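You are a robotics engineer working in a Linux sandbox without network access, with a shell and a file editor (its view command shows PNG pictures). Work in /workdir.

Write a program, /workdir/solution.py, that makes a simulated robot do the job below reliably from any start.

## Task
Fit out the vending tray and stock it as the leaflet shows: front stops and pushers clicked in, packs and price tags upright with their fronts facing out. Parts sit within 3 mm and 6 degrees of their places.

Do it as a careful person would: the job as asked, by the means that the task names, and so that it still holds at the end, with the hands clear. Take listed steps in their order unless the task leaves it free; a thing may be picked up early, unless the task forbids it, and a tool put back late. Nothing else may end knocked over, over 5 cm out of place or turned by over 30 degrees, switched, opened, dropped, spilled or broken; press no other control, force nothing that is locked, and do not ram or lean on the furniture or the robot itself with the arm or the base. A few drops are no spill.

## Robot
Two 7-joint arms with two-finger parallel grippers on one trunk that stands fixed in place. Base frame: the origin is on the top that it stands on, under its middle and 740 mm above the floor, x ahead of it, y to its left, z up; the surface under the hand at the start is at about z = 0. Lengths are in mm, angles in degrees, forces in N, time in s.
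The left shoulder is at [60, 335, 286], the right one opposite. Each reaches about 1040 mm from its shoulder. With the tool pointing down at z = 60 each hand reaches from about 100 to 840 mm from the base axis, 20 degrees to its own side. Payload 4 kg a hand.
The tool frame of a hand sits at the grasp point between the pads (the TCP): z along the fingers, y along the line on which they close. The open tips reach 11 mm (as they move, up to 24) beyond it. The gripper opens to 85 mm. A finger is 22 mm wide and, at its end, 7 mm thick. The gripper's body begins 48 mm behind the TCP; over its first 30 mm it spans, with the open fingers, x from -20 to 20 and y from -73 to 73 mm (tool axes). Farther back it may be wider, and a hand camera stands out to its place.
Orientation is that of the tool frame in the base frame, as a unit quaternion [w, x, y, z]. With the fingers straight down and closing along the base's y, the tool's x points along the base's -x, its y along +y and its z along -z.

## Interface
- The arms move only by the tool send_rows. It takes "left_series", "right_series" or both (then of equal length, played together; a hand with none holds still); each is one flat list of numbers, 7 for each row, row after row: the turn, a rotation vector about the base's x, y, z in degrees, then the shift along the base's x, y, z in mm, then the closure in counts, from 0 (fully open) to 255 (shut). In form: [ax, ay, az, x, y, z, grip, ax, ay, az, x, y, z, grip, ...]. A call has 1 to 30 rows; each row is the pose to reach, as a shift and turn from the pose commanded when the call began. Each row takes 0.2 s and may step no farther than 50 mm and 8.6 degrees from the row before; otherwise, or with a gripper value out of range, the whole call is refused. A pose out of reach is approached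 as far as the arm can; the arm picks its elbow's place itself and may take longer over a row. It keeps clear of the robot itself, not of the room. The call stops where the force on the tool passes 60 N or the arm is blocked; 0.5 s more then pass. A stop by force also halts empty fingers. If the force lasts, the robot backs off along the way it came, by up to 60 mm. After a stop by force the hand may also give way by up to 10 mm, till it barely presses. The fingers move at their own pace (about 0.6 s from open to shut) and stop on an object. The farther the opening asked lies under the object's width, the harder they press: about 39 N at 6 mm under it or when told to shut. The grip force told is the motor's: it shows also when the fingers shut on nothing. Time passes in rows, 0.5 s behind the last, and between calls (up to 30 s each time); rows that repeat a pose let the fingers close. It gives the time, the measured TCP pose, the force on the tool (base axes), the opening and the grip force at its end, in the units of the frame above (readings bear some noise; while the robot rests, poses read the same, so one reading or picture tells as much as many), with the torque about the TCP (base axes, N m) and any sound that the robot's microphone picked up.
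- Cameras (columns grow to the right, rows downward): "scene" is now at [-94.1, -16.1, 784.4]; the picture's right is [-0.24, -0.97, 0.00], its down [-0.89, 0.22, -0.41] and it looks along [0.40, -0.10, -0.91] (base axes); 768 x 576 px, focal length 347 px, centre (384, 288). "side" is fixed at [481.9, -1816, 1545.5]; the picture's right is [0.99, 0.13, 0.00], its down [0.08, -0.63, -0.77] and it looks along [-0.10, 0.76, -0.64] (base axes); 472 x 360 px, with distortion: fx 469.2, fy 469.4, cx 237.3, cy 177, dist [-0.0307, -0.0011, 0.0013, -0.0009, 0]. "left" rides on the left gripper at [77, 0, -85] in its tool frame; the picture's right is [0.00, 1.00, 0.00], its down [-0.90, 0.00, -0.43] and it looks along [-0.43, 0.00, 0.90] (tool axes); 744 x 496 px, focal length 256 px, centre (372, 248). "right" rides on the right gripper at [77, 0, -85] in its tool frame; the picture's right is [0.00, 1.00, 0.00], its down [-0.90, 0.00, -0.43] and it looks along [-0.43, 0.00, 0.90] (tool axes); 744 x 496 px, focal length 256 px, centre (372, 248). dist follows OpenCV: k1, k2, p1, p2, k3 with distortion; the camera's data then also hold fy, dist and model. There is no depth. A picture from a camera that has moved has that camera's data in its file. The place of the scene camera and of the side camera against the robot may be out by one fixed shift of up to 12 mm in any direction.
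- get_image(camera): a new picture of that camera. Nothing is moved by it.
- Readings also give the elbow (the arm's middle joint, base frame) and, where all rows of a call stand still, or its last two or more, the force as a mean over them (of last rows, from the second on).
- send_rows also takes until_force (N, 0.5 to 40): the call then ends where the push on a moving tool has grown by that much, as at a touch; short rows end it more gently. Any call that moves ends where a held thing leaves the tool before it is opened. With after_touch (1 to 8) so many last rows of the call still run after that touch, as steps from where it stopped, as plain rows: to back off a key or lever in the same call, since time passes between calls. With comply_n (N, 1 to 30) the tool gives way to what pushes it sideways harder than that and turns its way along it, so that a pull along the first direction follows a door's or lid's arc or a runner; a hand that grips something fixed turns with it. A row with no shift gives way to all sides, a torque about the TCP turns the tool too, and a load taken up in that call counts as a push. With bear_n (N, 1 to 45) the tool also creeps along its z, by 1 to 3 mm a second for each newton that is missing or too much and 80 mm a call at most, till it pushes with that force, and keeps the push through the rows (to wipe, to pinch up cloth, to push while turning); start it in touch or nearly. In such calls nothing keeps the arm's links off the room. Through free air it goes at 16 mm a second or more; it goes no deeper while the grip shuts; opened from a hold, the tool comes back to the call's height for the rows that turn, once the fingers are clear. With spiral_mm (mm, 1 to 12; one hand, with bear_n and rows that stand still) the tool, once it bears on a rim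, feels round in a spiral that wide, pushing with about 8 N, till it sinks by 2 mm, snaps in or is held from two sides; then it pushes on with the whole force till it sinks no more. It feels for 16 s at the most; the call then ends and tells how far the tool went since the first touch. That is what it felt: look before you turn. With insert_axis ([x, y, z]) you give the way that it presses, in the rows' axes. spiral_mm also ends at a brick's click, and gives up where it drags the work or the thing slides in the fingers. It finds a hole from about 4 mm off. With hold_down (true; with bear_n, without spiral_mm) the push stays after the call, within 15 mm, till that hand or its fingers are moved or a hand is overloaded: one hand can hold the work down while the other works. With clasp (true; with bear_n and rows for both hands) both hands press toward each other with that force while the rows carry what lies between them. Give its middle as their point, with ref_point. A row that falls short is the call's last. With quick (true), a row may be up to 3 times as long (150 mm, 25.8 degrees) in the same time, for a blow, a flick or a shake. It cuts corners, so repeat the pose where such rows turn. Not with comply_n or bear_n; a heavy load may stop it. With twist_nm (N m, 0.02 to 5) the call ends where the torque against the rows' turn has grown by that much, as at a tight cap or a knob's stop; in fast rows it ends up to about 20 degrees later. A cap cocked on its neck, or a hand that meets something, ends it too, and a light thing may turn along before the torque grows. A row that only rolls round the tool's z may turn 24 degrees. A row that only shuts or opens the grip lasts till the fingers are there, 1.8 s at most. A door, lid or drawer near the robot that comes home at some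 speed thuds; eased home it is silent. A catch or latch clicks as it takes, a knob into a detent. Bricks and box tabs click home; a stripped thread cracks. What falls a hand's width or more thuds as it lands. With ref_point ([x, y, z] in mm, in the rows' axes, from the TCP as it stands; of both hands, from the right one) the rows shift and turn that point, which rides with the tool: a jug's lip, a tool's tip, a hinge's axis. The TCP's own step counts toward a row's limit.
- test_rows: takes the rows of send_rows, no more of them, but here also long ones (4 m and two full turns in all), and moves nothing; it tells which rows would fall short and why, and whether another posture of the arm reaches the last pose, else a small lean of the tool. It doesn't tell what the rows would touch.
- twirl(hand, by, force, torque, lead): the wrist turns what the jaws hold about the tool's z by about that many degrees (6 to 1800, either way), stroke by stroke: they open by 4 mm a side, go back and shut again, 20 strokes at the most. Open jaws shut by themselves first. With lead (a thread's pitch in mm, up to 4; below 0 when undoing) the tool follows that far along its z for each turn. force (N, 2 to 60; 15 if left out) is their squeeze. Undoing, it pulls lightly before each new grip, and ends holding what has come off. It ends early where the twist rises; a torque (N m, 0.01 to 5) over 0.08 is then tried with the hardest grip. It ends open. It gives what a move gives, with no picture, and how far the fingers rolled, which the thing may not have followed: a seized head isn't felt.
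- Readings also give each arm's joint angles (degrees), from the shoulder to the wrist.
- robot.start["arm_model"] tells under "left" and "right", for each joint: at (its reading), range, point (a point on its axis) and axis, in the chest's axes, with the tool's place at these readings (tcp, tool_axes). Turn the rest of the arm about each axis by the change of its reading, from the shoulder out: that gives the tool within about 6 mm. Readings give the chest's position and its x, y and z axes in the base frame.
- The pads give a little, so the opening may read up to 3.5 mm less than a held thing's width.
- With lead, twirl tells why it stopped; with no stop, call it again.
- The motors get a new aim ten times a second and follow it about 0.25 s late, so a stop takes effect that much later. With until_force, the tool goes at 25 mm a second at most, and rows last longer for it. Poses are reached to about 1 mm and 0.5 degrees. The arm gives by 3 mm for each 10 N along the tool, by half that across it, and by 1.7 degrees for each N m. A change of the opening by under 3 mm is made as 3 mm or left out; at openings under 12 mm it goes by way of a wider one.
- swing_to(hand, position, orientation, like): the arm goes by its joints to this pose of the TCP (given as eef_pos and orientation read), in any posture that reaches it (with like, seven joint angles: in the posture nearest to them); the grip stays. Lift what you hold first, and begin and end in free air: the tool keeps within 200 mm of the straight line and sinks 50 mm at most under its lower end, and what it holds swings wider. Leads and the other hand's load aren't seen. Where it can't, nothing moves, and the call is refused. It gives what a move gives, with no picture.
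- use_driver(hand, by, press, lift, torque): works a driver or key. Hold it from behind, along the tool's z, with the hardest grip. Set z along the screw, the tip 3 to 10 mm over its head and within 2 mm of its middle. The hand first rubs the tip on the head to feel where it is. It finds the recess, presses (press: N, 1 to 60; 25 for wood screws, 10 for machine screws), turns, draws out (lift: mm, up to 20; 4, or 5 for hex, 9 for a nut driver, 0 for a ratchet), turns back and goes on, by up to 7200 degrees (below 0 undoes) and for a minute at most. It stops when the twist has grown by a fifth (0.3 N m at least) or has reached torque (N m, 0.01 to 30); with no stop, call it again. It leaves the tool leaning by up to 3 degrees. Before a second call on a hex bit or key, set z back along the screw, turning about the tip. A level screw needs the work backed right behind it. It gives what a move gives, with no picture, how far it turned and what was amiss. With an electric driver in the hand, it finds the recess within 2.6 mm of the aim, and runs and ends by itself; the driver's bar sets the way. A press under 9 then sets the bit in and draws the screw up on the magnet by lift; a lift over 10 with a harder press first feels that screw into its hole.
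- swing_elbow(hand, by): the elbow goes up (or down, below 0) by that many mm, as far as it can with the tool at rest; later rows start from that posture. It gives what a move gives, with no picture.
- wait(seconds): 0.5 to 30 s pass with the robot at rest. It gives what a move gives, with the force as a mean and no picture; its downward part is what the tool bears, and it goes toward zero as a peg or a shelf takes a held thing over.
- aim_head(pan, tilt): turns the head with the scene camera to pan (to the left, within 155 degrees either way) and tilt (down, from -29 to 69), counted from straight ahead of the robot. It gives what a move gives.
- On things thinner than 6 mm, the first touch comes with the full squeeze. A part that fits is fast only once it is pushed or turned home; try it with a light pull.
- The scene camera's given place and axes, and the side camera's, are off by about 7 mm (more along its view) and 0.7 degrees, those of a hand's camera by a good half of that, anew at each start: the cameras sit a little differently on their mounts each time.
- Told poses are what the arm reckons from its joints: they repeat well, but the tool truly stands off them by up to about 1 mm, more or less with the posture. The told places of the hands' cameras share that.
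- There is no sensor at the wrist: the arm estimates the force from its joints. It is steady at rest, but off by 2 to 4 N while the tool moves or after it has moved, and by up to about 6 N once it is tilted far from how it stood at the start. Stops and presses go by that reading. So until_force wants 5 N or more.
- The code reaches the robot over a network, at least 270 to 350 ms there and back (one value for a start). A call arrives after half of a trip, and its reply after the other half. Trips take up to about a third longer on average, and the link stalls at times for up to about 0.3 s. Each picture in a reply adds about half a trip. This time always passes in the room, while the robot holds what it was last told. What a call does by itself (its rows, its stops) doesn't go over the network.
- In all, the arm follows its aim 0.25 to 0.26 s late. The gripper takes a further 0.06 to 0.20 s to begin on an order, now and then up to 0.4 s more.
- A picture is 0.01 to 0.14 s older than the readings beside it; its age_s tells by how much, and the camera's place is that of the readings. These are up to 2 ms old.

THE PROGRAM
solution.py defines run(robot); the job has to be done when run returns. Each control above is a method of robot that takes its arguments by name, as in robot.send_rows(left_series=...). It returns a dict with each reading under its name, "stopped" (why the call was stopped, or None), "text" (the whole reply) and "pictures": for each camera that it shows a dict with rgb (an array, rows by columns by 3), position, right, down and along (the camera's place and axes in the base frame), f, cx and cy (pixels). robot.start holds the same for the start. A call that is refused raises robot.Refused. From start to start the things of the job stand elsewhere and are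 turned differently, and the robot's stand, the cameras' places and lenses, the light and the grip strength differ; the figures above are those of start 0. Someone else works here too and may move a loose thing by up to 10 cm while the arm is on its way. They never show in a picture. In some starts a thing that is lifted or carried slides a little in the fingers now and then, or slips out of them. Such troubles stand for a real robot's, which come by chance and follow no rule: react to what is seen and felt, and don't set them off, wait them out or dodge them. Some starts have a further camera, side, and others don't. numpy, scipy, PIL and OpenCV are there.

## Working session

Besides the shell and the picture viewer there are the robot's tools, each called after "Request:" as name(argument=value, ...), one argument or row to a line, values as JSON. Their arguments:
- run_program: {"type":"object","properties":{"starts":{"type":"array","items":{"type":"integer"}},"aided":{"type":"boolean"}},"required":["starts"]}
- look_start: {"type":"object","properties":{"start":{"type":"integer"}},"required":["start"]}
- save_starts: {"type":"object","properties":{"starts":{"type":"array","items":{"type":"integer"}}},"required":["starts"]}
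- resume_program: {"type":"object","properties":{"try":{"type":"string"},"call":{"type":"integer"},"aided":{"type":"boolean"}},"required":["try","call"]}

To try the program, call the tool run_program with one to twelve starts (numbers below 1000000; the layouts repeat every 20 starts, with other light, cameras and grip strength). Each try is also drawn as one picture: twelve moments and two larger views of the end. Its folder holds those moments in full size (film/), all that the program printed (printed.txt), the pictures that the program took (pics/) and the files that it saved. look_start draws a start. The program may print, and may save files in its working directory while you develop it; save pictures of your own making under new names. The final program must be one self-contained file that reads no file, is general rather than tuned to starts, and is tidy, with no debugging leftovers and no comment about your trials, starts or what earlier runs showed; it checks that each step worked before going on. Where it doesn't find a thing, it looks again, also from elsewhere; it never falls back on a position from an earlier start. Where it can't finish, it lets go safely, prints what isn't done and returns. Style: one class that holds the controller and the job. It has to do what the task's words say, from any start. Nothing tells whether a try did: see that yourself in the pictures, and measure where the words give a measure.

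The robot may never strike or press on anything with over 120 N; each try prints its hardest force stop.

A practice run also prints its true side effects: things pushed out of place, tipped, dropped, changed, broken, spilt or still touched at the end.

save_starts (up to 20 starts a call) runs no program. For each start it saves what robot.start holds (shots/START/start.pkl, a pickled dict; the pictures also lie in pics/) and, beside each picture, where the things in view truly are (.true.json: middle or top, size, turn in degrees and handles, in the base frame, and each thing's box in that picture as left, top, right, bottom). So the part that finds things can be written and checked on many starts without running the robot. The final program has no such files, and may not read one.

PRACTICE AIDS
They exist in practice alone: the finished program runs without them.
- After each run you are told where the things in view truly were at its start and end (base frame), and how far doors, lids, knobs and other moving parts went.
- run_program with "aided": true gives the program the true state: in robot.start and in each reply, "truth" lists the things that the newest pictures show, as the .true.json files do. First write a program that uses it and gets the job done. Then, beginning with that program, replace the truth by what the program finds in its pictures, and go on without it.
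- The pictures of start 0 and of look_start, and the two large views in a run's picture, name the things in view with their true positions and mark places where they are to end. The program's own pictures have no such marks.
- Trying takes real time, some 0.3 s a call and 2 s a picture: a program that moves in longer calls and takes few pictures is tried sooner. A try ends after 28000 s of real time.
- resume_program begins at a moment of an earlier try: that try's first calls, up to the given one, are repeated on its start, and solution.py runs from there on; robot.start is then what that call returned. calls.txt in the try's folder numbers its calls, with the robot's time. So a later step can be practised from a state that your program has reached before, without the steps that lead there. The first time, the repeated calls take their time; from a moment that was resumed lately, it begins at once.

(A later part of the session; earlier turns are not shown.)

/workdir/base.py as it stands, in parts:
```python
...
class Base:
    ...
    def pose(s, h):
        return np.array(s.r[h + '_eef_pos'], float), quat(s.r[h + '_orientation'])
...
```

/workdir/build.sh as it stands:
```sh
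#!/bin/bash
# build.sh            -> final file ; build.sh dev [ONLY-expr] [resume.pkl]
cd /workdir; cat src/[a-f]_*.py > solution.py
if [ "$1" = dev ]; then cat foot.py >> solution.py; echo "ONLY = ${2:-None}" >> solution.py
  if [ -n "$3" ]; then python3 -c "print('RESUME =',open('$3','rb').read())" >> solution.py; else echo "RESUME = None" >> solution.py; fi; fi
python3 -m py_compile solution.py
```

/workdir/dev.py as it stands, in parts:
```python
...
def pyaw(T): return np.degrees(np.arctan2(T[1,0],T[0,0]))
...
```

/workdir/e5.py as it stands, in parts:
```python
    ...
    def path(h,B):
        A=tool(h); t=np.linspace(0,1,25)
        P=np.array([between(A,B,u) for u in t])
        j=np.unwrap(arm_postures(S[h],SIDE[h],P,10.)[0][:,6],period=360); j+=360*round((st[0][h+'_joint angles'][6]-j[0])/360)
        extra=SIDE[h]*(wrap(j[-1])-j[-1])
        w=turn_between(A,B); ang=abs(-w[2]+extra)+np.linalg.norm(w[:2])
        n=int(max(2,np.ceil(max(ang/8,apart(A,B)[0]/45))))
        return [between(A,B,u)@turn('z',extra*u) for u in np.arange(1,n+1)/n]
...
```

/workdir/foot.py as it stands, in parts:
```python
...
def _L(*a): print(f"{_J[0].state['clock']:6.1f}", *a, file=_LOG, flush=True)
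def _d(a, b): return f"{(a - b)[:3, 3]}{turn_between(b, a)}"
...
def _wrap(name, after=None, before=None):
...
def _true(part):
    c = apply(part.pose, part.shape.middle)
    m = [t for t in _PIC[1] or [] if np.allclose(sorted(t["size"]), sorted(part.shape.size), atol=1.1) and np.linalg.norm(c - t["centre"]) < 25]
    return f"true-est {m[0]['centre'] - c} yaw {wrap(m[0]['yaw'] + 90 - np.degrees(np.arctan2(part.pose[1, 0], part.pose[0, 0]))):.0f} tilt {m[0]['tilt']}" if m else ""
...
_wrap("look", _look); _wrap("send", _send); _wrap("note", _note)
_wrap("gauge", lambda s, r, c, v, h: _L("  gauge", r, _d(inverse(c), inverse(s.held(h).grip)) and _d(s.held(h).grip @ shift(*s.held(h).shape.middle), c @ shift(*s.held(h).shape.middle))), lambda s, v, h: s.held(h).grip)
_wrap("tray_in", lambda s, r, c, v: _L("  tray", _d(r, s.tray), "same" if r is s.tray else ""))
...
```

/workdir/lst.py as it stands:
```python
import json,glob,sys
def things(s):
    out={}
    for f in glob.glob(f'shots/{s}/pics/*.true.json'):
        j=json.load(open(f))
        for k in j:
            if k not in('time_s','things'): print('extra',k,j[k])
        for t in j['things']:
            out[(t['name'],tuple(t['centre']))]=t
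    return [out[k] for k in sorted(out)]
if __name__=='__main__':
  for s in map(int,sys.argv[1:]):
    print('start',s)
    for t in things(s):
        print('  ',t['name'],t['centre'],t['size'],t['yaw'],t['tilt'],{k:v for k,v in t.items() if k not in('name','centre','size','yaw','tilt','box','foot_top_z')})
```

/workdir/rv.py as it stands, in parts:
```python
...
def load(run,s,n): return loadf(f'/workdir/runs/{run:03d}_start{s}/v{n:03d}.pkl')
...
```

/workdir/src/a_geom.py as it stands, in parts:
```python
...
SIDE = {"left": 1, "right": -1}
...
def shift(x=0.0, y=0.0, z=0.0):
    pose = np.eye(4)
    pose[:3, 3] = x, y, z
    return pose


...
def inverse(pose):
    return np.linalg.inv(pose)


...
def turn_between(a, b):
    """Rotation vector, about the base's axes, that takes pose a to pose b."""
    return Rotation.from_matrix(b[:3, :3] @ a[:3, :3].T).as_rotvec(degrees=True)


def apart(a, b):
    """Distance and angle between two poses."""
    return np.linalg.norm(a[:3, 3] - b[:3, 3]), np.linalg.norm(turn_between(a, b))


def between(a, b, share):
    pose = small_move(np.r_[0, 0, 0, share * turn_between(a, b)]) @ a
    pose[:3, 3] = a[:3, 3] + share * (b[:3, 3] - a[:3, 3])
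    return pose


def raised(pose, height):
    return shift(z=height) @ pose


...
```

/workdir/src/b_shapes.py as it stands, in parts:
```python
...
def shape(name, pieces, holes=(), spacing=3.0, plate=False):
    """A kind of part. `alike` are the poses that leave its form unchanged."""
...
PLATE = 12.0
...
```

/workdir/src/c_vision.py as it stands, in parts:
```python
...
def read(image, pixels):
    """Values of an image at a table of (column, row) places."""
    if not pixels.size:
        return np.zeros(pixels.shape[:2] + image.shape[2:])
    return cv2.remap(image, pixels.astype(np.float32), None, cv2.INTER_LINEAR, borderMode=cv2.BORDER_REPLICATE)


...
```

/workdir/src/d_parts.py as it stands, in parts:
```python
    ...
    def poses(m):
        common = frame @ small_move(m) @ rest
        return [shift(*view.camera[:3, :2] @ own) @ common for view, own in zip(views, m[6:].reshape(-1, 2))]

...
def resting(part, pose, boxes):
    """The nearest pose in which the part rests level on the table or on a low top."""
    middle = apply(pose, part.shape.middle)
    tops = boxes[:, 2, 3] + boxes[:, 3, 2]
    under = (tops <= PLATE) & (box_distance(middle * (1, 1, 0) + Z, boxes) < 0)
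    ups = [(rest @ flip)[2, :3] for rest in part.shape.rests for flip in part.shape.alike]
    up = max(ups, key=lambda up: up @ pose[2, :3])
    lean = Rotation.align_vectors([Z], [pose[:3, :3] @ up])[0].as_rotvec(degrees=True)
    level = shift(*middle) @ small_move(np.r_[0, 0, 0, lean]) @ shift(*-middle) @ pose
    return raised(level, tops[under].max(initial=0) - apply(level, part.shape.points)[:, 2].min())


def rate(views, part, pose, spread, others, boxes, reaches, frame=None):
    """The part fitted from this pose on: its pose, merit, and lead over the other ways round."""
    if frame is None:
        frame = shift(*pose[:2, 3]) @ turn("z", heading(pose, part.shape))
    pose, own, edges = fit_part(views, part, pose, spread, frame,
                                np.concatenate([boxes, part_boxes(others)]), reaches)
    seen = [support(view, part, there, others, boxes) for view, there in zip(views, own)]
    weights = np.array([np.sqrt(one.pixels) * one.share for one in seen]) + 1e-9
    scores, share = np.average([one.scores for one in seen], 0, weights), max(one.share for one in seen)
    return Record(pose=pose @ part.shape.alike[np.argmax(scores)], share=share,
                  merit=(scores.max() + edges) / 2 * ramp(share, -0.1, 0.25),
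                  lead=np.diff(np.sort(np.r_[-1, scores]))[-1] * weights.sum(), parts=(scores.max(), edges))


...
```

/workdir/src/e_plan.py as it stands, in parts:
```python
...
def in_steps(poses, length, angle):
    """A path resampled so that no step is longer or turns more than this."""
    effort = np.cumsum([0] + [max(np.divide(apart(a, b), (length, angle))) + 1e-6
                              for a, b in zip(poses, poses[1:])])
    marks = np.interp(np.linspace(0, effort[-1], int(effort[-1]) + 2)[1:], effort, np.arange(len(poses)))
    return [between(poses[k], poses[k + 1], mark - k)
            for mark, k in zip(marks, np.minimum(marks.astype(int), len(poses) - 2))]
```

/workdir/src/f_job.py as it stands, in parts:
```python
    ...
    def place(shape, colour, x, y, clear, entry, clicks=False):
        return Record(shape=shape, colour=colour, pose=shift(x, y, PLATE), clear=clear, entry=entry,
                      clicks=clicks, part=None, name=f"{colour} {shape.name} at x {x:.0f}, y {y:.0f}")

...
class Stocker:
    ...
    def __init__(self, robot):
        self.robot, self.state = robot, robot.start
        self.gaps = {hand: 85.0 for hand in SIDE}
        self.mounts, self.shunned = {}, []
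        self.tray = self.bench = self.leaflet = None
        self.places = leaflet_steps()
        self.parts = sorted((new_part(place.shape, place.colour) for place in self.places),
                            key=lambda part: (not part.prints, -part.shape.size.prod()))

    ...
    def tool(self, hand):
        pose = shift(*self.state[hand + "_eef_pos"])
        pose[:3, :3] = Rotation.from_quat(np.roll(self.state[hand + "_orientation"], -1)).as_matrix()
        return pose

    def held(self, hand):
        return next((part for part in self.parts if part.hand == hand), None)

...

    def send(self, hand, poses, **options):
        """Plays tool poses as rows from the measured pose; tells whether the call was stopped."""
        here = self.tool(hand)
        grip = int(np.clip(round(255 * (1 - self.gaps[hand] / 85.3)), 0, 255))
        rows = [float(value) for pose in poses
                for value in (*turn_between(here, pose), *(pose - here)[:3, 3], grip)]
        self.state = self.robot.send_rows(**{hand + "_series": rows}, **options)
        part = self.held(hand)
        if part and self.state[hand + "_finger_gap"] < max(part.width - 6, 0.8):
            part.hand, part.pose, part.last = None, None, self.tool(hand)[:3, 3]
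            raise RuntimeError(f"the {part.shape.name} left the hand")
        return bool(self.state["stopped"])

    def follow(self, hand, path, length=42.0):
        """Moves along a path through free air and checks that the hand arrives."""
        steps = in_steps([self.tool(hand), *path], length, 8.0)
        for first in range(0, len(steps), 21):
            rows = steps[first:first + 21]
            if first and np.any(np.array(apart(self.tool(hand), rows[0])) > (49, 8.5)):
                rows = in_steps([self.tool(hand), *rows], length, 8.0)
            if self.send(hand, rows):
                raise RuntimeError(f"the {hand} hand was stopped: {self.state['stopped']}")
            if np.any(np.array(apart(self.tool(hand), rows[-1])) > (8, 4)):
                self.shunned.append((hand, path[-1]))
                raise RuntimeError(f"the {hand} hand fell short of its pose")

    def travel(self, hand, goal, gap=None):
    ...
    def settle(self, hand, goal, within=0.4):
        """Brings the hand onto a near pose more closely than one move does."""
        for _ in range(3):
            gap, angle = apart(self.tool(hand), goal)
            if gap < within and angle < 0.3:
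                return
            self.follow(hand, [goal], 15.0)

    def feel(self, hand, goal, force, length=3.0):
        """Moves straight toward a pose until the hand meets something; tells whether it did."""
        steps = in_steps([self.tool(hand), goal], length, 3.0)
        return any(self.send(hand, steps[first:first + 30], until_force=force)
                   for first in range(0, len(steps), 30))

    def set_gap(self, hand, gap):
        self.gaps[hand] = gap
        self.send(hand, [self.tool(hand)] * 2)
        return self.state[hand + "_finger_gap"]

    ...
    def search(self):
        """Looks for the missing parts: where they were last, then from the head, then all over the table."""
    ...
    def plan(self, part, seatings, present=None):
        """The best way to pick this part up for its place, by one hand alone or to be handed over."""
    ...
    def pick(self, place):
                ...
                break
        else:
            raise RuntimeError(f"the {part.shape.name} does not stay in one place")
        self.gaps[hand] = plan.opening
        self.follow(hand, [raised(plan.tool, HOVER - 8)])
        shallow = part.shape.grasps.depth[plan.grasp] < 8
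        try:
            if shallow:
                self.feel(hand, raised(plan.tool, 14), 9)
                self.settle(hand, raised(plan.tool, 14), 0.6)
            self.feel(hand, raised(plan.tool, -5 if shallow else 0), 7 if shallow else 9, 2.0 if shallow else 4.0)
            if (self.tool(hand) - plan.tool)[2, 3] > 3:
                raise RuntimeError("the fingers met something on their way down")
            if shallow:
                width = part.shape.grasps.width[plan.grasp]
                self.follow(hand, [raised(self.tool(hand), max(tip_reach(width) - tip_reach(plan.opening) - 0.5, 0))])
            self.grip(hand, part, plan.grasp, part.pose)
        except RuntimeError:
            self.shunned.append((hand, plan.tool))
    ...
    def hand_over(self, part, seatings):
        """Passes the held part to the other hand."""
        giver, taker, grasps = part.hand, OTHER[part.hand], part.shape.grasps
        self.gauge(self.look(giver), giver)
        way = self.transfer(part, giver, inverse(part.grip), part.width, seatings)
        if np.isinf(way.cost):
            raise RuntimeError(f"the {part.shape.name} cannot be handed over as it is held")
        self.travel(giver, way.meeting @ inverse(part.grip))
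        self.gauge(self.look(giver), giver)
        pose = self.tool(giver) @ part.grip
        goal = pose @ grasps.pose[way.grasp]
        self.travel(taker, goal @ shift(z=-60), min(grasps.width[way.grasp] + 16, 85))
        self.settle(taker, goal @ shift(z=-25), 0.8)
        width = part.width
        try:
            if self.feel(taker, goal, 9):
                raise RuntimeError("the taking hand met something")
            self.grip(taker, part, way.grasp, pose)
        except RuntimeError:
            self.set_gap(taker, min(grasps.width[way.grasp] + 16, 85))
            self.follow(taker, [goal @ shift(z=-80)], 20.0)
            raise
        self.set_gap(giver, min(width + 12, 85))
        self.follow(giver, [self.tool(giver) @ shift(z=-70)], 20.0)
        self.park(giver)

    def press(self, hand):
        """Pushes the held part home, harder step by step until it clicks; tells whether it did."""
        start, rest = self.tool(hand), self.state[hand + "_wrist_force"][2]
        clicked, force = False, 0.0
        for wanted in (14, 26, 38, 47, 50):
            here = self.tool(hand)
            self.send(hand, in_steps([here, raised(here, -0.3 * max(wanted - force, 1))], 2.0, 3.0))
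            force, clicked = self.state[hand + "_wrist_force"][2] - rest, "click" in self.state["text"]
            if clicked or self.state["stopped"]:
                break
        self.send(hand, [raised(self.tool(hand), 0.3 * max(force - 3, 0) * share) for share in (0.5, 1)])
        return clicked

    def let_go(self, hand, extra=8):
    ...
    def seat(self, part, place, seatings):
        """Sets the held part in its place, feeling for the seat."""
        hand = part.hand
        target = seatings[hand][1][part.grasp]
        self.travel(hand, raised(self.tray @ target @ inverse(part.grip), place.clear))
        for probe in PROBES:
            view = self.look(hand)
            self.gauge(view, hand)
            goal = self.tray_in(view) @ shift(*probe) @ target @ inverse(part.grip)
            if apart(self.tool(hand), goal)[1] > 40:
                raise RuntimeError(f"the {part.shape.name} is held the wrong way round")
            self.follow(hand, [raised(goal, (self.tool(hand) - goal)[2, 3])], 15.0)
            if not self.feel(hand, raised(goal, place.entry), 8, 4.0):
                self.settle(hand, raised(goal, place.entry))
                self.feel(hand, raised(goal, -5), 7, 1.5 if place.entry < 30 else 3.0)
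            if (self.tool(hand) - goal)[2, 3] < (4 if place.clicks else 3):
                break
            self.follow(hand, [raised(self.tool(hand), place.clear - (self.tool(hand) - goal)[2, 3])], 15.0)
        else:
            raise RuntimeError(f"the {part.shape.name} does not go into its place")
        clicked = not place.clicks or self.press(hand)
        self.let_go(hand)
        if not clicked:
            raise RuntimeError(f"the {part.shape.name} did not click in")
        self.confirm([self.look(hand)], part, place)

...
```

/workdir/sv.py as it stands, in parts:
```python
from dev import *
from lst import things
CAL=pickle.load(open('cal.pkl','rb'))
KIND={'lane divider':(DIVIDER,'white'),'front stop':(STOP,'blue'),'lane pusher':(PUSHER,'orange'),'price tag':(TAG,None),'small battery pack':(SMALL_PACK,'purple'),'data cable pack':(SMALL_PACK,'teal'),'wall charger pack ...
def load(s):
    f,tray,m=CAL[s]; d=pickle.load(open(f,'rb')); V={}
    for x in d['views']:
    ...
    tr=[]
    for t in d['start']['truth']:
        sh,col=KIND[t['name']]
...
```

View /workdir/pics/a.png

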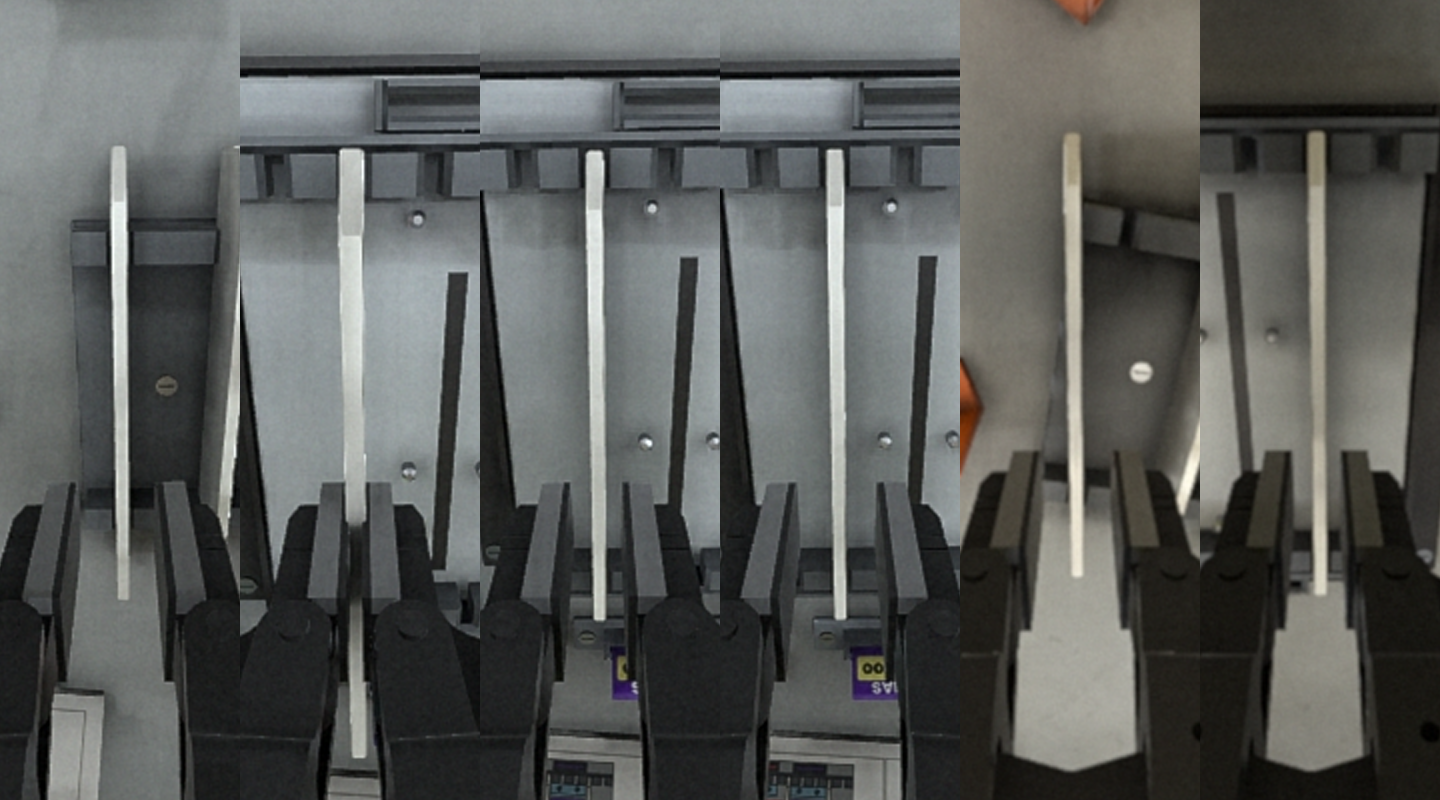

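```bash
cd /workdir && grep -E "look|gauge|note white|!!|OK|STOP" runs/008_start1/log.txt | cut -c1-140 | awk '/look 14/{f=1} f' | head -60; cat > /tmp/a.py <<'E'
import sys; sys.path.insert(0,'/workdir')
from rv import *
for n in (14,15,16,17):
    J,v,t=load(8,1,n); print(v.focal,[(x['centre'],x['yaw'],x['tilt']) for x in t if 'divider' in x['name']], (inverse(J.tool('left'))@v.camera)[:3,3])
print(t[0])
E
python3 /tmp/a.py
```

```text
  93.6 look 14 left call 32
  93.6     note white divider [395.  319.4  24.1] t0 m0.79(0.80,0.77) sh1.00 L0 true-est [ 0.  -0.4 -0.1] yaw 1 tilt 0
  93.6     note white divider [396.1 242.9  24.1] t0 m0.92(0.95,0.89) sh0.89 L0 true-est [ 0.9  0.1 -0.1] yaw -180 tilt 0
  93.6     note white divider [397.6 277.1  24.1] t0 m0.89(0.91,0.87) sh0.82 L0 true-est [ 0.4 -0.1 -0.1] yaw -180 tilt 0
  93.6     note white divider [406.5 181.4  20. ] t0 m0.89(0.96,0.83) sh1.00 L0 true-est [ 1.5 -0.4 -0. ] yaw 180 tilt 0
 107.3 look 15 left call 38
 107.3     note white divider [ 328.8 -101.1   58.8] t0 m0.43(0.30,0.57) sh0.87 L0 true-est [-2.8  0.1  1.2] yaw 1 tilt 4
 107.3   gauge True [3.9 0.1 2.1][-0.   0.1  0.1]
 116.7    l 16 7 STOP : the force on the tool changed by as much as w [ 324.4 -100.2   75.9] e [ 1.3 -0.5 20.2][-0.1 -0.1  0. ] F [ 1.4 -0.7
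 117.8 look 16 left call 46
 117.8     note white divider [ 327.9 -100.4   61.4] t0 m0.42(0.30,0.55) sh0.84 L0 true-est [-4.9  0.4  0.6] yaw 0 tilt 4
 117.8   gauge True [ 1.3  0.2 -1.3][-0.  -0.   0.2]
 125.1    l 16 7 STOP : the force on the tool changed by as much as w [323.1 -99.   71. ] e [ 1.5  0.4 16.7][-0.  -0.1 -0. ] F [ 0.7  0.2 -0
 126.4 look 17 left call 52
 126.4     note white divider [322.  -99.4  61.7] t0 m0.50(0.40,0.61) sh0.86 L0 true-est [-0.   0.4 -0.7] yaw 0 tilt 1
 126.4   gauge True [-4.8 -0.  -1.4][-0.  -0.1 -0. ]
 137.0    l 16 7 STOP ): the force on the tool changed by as much as  [327.2 -99.4  59.5] e [-0.   0.1  6.6][-0.2 -0.4 -0.1] F [-1.1 -0.4 -0
 140.1 look 18 left call 61
 140.1 OK white divider at x -8, y -100 [ 1.  -0.1 -0.2][ 0. -0. -0.] true-est [-0.   0.3  0.2] yaw 0 tilt 0
 146.4 look 19 left call 63
 146.4     note white divider [407.3 181.2  20. ] t0 m0.83(0.89,0.77) sh1.00 L0 true-est [ 0.7 -0.2 -0. ] yaw 180 tilt 0
 146.4     note white divider [397.3 242.8  24.1] t0 m0.89(0.96,0.82) sh0.81 L0 true-est [-0.3  0.2 -0.1] yaw -180 tilt 0
 146.4     note white divider [398.5 277.3  24.1] t0 m0.89(0.97,0.82) sh0.84 L0 true-est [-0.5 -0.3 -0.1] yaw -180 tilt 0
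 162.7 look 20 left call 70
 162.7     note white divider [325.2 -38.9  60.4] t0 m0.73(0.66,0.79) sh0.86 L0 true-est [ 0.8 -0.1  0.6] yaw -180 tilt 0
 162.7   gauge True [ 0.8  0.4 -0.2][-0.   0.   0.1]
 173.4    l 16 7 STOP ): the force on the tool changed by as much as  [326.4 -39.9  57.8] e [-0.2  0.2  5.2][-0.5 -0.1 -0. ] F [-2.3 -1.2 -1
 176.5 look 21 left call 79
 176.5 OK white divider at x -8, y -40 [ 0.6 -0.1  0. ][ 0.  -0.  -0.1] true-est [ 0.2  0.3 -0. ] yaw -180 tilt 0
 185.9 look 22 left call 82
 185.9     note white divider [396.6 242.2  24.1] t0 m0.82(0.91,0.72) sh1.00 L0 true-est [ 0.4  0.8 -0.1] yaw -180 tilt 0
 185.9     note white divider [398.4 277.   24.1] t0 m0.80(0.82,0.79) sh0.81 L0 true-est [-0.4  0.  -0.1] yaw -180 tilt 0
 201.7 look 23 left call 89
 201.7     note white divider [325.6  40.1  60. ] t0 m0.72(0.65,0.79) sh0.85 L0 true-est [ 0.4 -0.1 -0. ] yaw -180 tilt 0
 201.7   gauge True [0.7 0.2 0.1][-0.   0.   0.2]
 212.1    l 16 7 STOP ): the force on the tool changed by as much as  [328.2  39.8  58. ] e [ 0.4 -0.3  4.7][0. 0. 0.] F [1.2 0.3 0.7] g 4.0
 215.2 look 24 left call 98
 215.2 OK white divider at x -8, y 40 [ 0.2 -0.1  0. ][ 0.  -0.   0.1] true-est [ 0.2  0.3 -0. ] yaw -180 tilt 0
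 223.9 look 25 left call 101
 223.9     note white divider [397.6 276.9  24.1] t0 m0.82(0.85,0.78) sh1.00 L0 true-est [ 0.4  0.1 -0.1] yaw -180 tilt 0
 239.5 look 26 left call 108
 239.5     note white divider [326.  100.6  59.4] t0 m0.71(0.67,0.76) sh0.85 L0 true-est [ 0.  -0.6  0.6] yaw -180 tilt 0
 239.5   gauge True [0.8 0.2 0.4][-0.   0.   0.2]
 250.1    l 16 7 STOP ): the force on the tool changed by as much as  [326.9 100.9  59. ] e [0.  0.4 4.9][-0.3 -0.1  0. ] F [ 0.1  0.5 -2.2]
 253.4 look 27 left call 117
 253.4 OK white divider at x -8, y 100 [0.2 0.6 0. ][ 0.  -0.   0.1] true-est [-0.  -0.4 -0. ] yaw -180 tilt 0
 264.6 look 28 right call 120
 276.8 look 29 right call 126
 276.8   gauge True [ 0.3  0.4 -0.2][-0.   0.1  0.1]
 288.0    r 15 7 STOP d): the force on the tool changed by as much as [267.8  70.9  53.9] e [-0.2 -0.1  6.5][ 0.1 -0.  -0.2] F [-0.6  0.4  0
 299.9 !! seat the right hand fell short of its pose
 311.6 look 30 right call 146
 322.3 look 31 right call 152
 322.3   gauge True [-0.1  0.3 -0.3][-0.  0.  0.]
 333.6    r 16 7 STOP d): the force on the tool changed by as much as [267.9  68.5  54.7] e [-0.2 -0.3  6.6][-0.  -0.1 -0.1] F [-1.1  1.6  2
 345.7 !! seat the right hand fell short of its pose
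 361.0 look 32 left call 173
 372.8 look 33 left call 179
 372.8   gauge True [ 1.   0.2 -0.1][-0.  0.  0.]
 384.1    l 16 7 STOP ): the force on the tool changed by as much as  [267.8  70.5  55. ] e [-0.8 -0.5  6.7][ 0.  -0.1 -0.1] F [-0.3  0.7 -1
256.1 [([395.0, 319.0, 24.0], -80.0, 0), ([398.0, 277.0, 24.0], -90.0, 0), ([397.0, 243.0, 24.0], -90.0, 0), ([408.0, 181.0, 20.0], -97.0, 0)] [ 76.98   0.87 -86.21]
256.1 [([326.0, -101.0, 60.0], -90.0, 4), ([398.0, 277.0, 24.0], -90.0, 0), ([397.0, 243.0, 24.0], -90.0, 0), ([408.0, 181.0, 20.0], -97.0, 0)] [ 76.87   1.98 -86.2 ]
256.1 [([323.0, -100.0, 62.0], -90.0, 4), ([398.0, 277.0, 24.0], -90.0, 0), ([397.0, 243.0, 24.0], -90.0, 0), ([408.0, 181.0, 20.0], -97.0, 0)] [ 76.62   2.26 -87.11]
256.1 [([322.0, -99.0, 61.0], -90.0, 1), ([398.0, 277.0, 24.0], -90.0, 0), ([397.0, 243.0, 24.0], -90.0, 0), ([408.0, 181.0, 20.0], -97.0, 0)] [ 76.37   2.23 -86.  ]
{'name': 'lane divider', 'centre': [322.0, -99.0, 61.0], 'size': [4.0, 163.0, 40.0], 'yaw': -90.0, 'tilt': 1, 'foot_top_z': [39.0, 82.0]}
```

```bash
cd /workdir && python3 - <<'E'
import re
def sub(f,a,b,n=1):
    s=open(f).read(); assert s.count(a)>=1,(f,a); open(f,'w').write(s.replace(a,b) if n==0 else s.replace(a,b,n))
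open('ed.py','w').write('''def sub(f,a,b,n=1):
    f=f if '.' in f else __import__('glob').glob('/workdir/src/'+f+'_*.py')[0]
    s=open(f).read(); assert s.count(a)>=1,(f,a); assert n==0 or s.count(a)==1,('many',a); open(f,'w').write(s.replace(a,b))
def fn(f,name,new):
    """replace a function or method by name"""
    import re
    f=__import__('glob').glob('/workdir/src/'+f+'_*.py')[0]; s=open(f).read()
    m=re.search(r'^( *)def '+name+r'\\(.*?(?=\\n+^\\1\\S|\\n+^\\S|\\n*\\Z)',s,re.S|re.M); assert m,name
    new=new.strip('\\n')
    if new: s=s[:m.start()]+new+s[m.end():]
    else: s=s[:m.start()]+s[m.end():].lstrip('\\n')
    open(f,'w').write(s)
''')
E
python3 - <<'E'
import sys; sys.path.insert(0,'/workdir')
from ed import *
sub('d','(tops <= PLATE)','(tops < PLATE + 1)')
sub('e','<= PLATE','< PLATE + 1')
sub('d','''    return Record(pose=pose @ part.shape.alike[np.argmax(scores)], share=share,''','''    scores += [0.02 * ((pose @ flip)[2, 2] - abs(pose[2, 2])) for flip in part.shape.alike]
    return Record(pose=pose @ part.shape.alike[np.argmax(scores)], share=share,''')
sub('f','''        self.gaps = {hand: 85.0 for hand in SIDE}
''','''        self.aims = {hand: self.tool(hand) for hand in SIDE}
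        self.gaps = {hand: 85.0 for hand in SIDE}
''')
fn('f','send','''
    def send(self, hand, poses, **options):
        """Plays tool poses as rows from the pose last commanded; tells whether the call was stopped."""
        aim = self.aims[hand]
        grip = int(np.clip(round(255 * (1 - self.gaps[hand] / 85.3)), 0, 255))
        rows = [float(value) for pose in poses
                for value in (*turn_between(aim, pose), *(pose - aim)[:3, 3], grip)]
        self.state = self.robot.send_rows(**{hand + "_series": rows}, **options)
        self.aims[hand] = self.tool(hand) if self.state["stopped"] else poses[-1]
        part = self.held(hand)
        if part and self.state[hand + "_finger_gap"] < max(part.width - 6, 0.8):
            part.hand, part.pose, part.last = None, None, self.tool(hand)[:3, 3]
            raise RuntimeError(f"the {part.shape.name} left the hand")
        return bool(self.state["stopped"])
''')
fn('f','follow','''
    def follow(self, hand, path, length=42.0):
        """Moves along a path through free air and checks that the hand arrives."""
        steps = in_steps([self.aims[hand], *path], length, 8.0)
        for first in range(0, len(steps), 30):
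            if self.send(hand, steps[first:first + 30]):
                raise RuntimeError(f"the {hand} hand was stopped: {self.state['stopped']}")
            gap, angle = apart(self.tool(hand), self.aims[hand])
            self.aims[hand] = between(self.aims[hand], self.tool(hand), 1.0 if gap > 2 or angle > 1.5 else 0.25)
            if gap > 8 or angle > 4:
                self.shunned.append((hand, path[-1]))
                raise RuntimeError(f"the {hand} hand fell short of its pose")
''')
fn('f','settle','')
fn('f','feel','''
    def feel(self, hand, goal, force, length=3.0):
        """Moves straight toward a pose until the hand meets something; tells whether it did."""
        steps = in_steps([self.aims[hand], goal], length, 3.0)
        return any(self.send(hand, steps[first:first + 30], until_force=force)
                   for first in range(0, len(steps), 30))
''')
sub('f','self.send(hand, [self.tool(hand)] * 2)','self.send(hand, [self.aims[hand]] * 2)')
sub('f','''                self.feel(hand, raised(plan.tool, 14), 9)
                self.settle(hand, raised(plan.tool, 14), 0.6)
''','''                self.feel(hand, raised(plan.tool, 14), 9)
''')
sub('f','''        self.settle(taker, goal @ shift(z=-25), 0.8)
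''','''        self.follow(taker, [goal @ shift(z=-25)], 15.0)
''')
sub('f','''                self.settle(hand, raised(goal, place.entry))
''','')
fn('f','press','''
    def press(self, hand):
        """Pushes the held part home, harder step by step until it snaps in; tells whether it did."""
        rest, force = self.state[hand + "_wrist_force"][2], 0.0
        for wanted in (12, 20, 27, 34, 40, 46, 50, 52):
            aim = self.aims[hand]
            stopped = self.send(hand, in_steps([aim, raised(aim, -0.45 * max(wanted - force, 1))], 2.0, 3.0))
            force, snapped = self.state[hand + "_wrist_force"][2] - rest, "snap" in self.state["text"]
            if snapped or stopped:
                break
        self.follow(hand, [self.tool(hand)], 8.0)
        return snapped
''')
sub('foot.py','''_wrap("gauge", lambda s, r, c, v, h: _L("  gauge", r, _d(inverse(c), inverse(s.held(h).grip)) and _d(s.held(h).grip @ shift(*s.held(h).shape.middle), c @ shift(*s.held(h).shape.middle))), lambda s, v, h: s.held(h).grip)''',
'''def _pre(s, v, h):
    p = s.held(h); p.pose = s.tool(h) @ p.grip; return p.grip, _true(p), f"{np.degrees(np.arccos(np.clip(p.pose[2, 2], -1, 1))):.0f}"
_wrap("gauge", lambda s, r, c, v, h: _L("  gauge", s.held(h).shape.name, r, _d(s.held(h).grip @ shift(*s.held(h).shape.middle), c[0] @ shift(*s.held(h).shape.middle)), "BEFORE", c[1], "vs", c[2]), _pre)''')
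E
cat > /tmp/a.py <<'E'
import sys; sys.path.insert(0,'/workdir')
from sv import *
for s,pt in ((2,(389,-391)),(10,(387,-311)),(0,(339,233))):
    f,tray,m=CAL[s]; F=pickle.load(open(f'/tmp/found{s}.pkl','rb')); F.pop()
    for a,b,P in F:
        if np.linalg.norm(P[:2,3]-pt)<130: print(s,a,b,P[:3,3],P[2,:3],round(pyaw(P)))
E
python3 /tmp/a.py; ./build.sh dev
```

```text
2 large pack red [ 402.88 -479.81   -0.05] [ 0. -0.  1.] 12
2 small pack teal [ 471.3  -293.16   -0.09] [-0.  0.  1.] -58
2 small pack teal [ 389.38 -390.62   -0.05] [-0.  0.  1.] -145
10 large pack red [ 404.58 -393.11   -0.92] [ 0.01 -0.01  1.  ] -12
10 small pack teal [ 386.52 -310.51    0.03] [-0.  0.  1.] -157
10 small pack teal [ 277.3  -257.08   -1.88] [ 0.01 -0.01  1.  ] 0
0 pusher orange [391.11 296.45   0.  ] [-0. -0.  1.] -26
0 pusher orange [274.11 307.76  -0.01] [0. 0. 1.] 5
0 divider white [339.   233.03   2.04] [-0.  1.  0.] 180
0 divider white [347.23 143.87   4.1 ] [0. 0. 1.] 1
0 divider white [342.85 177.54   4.09] [0. 0. 1.] 1
```

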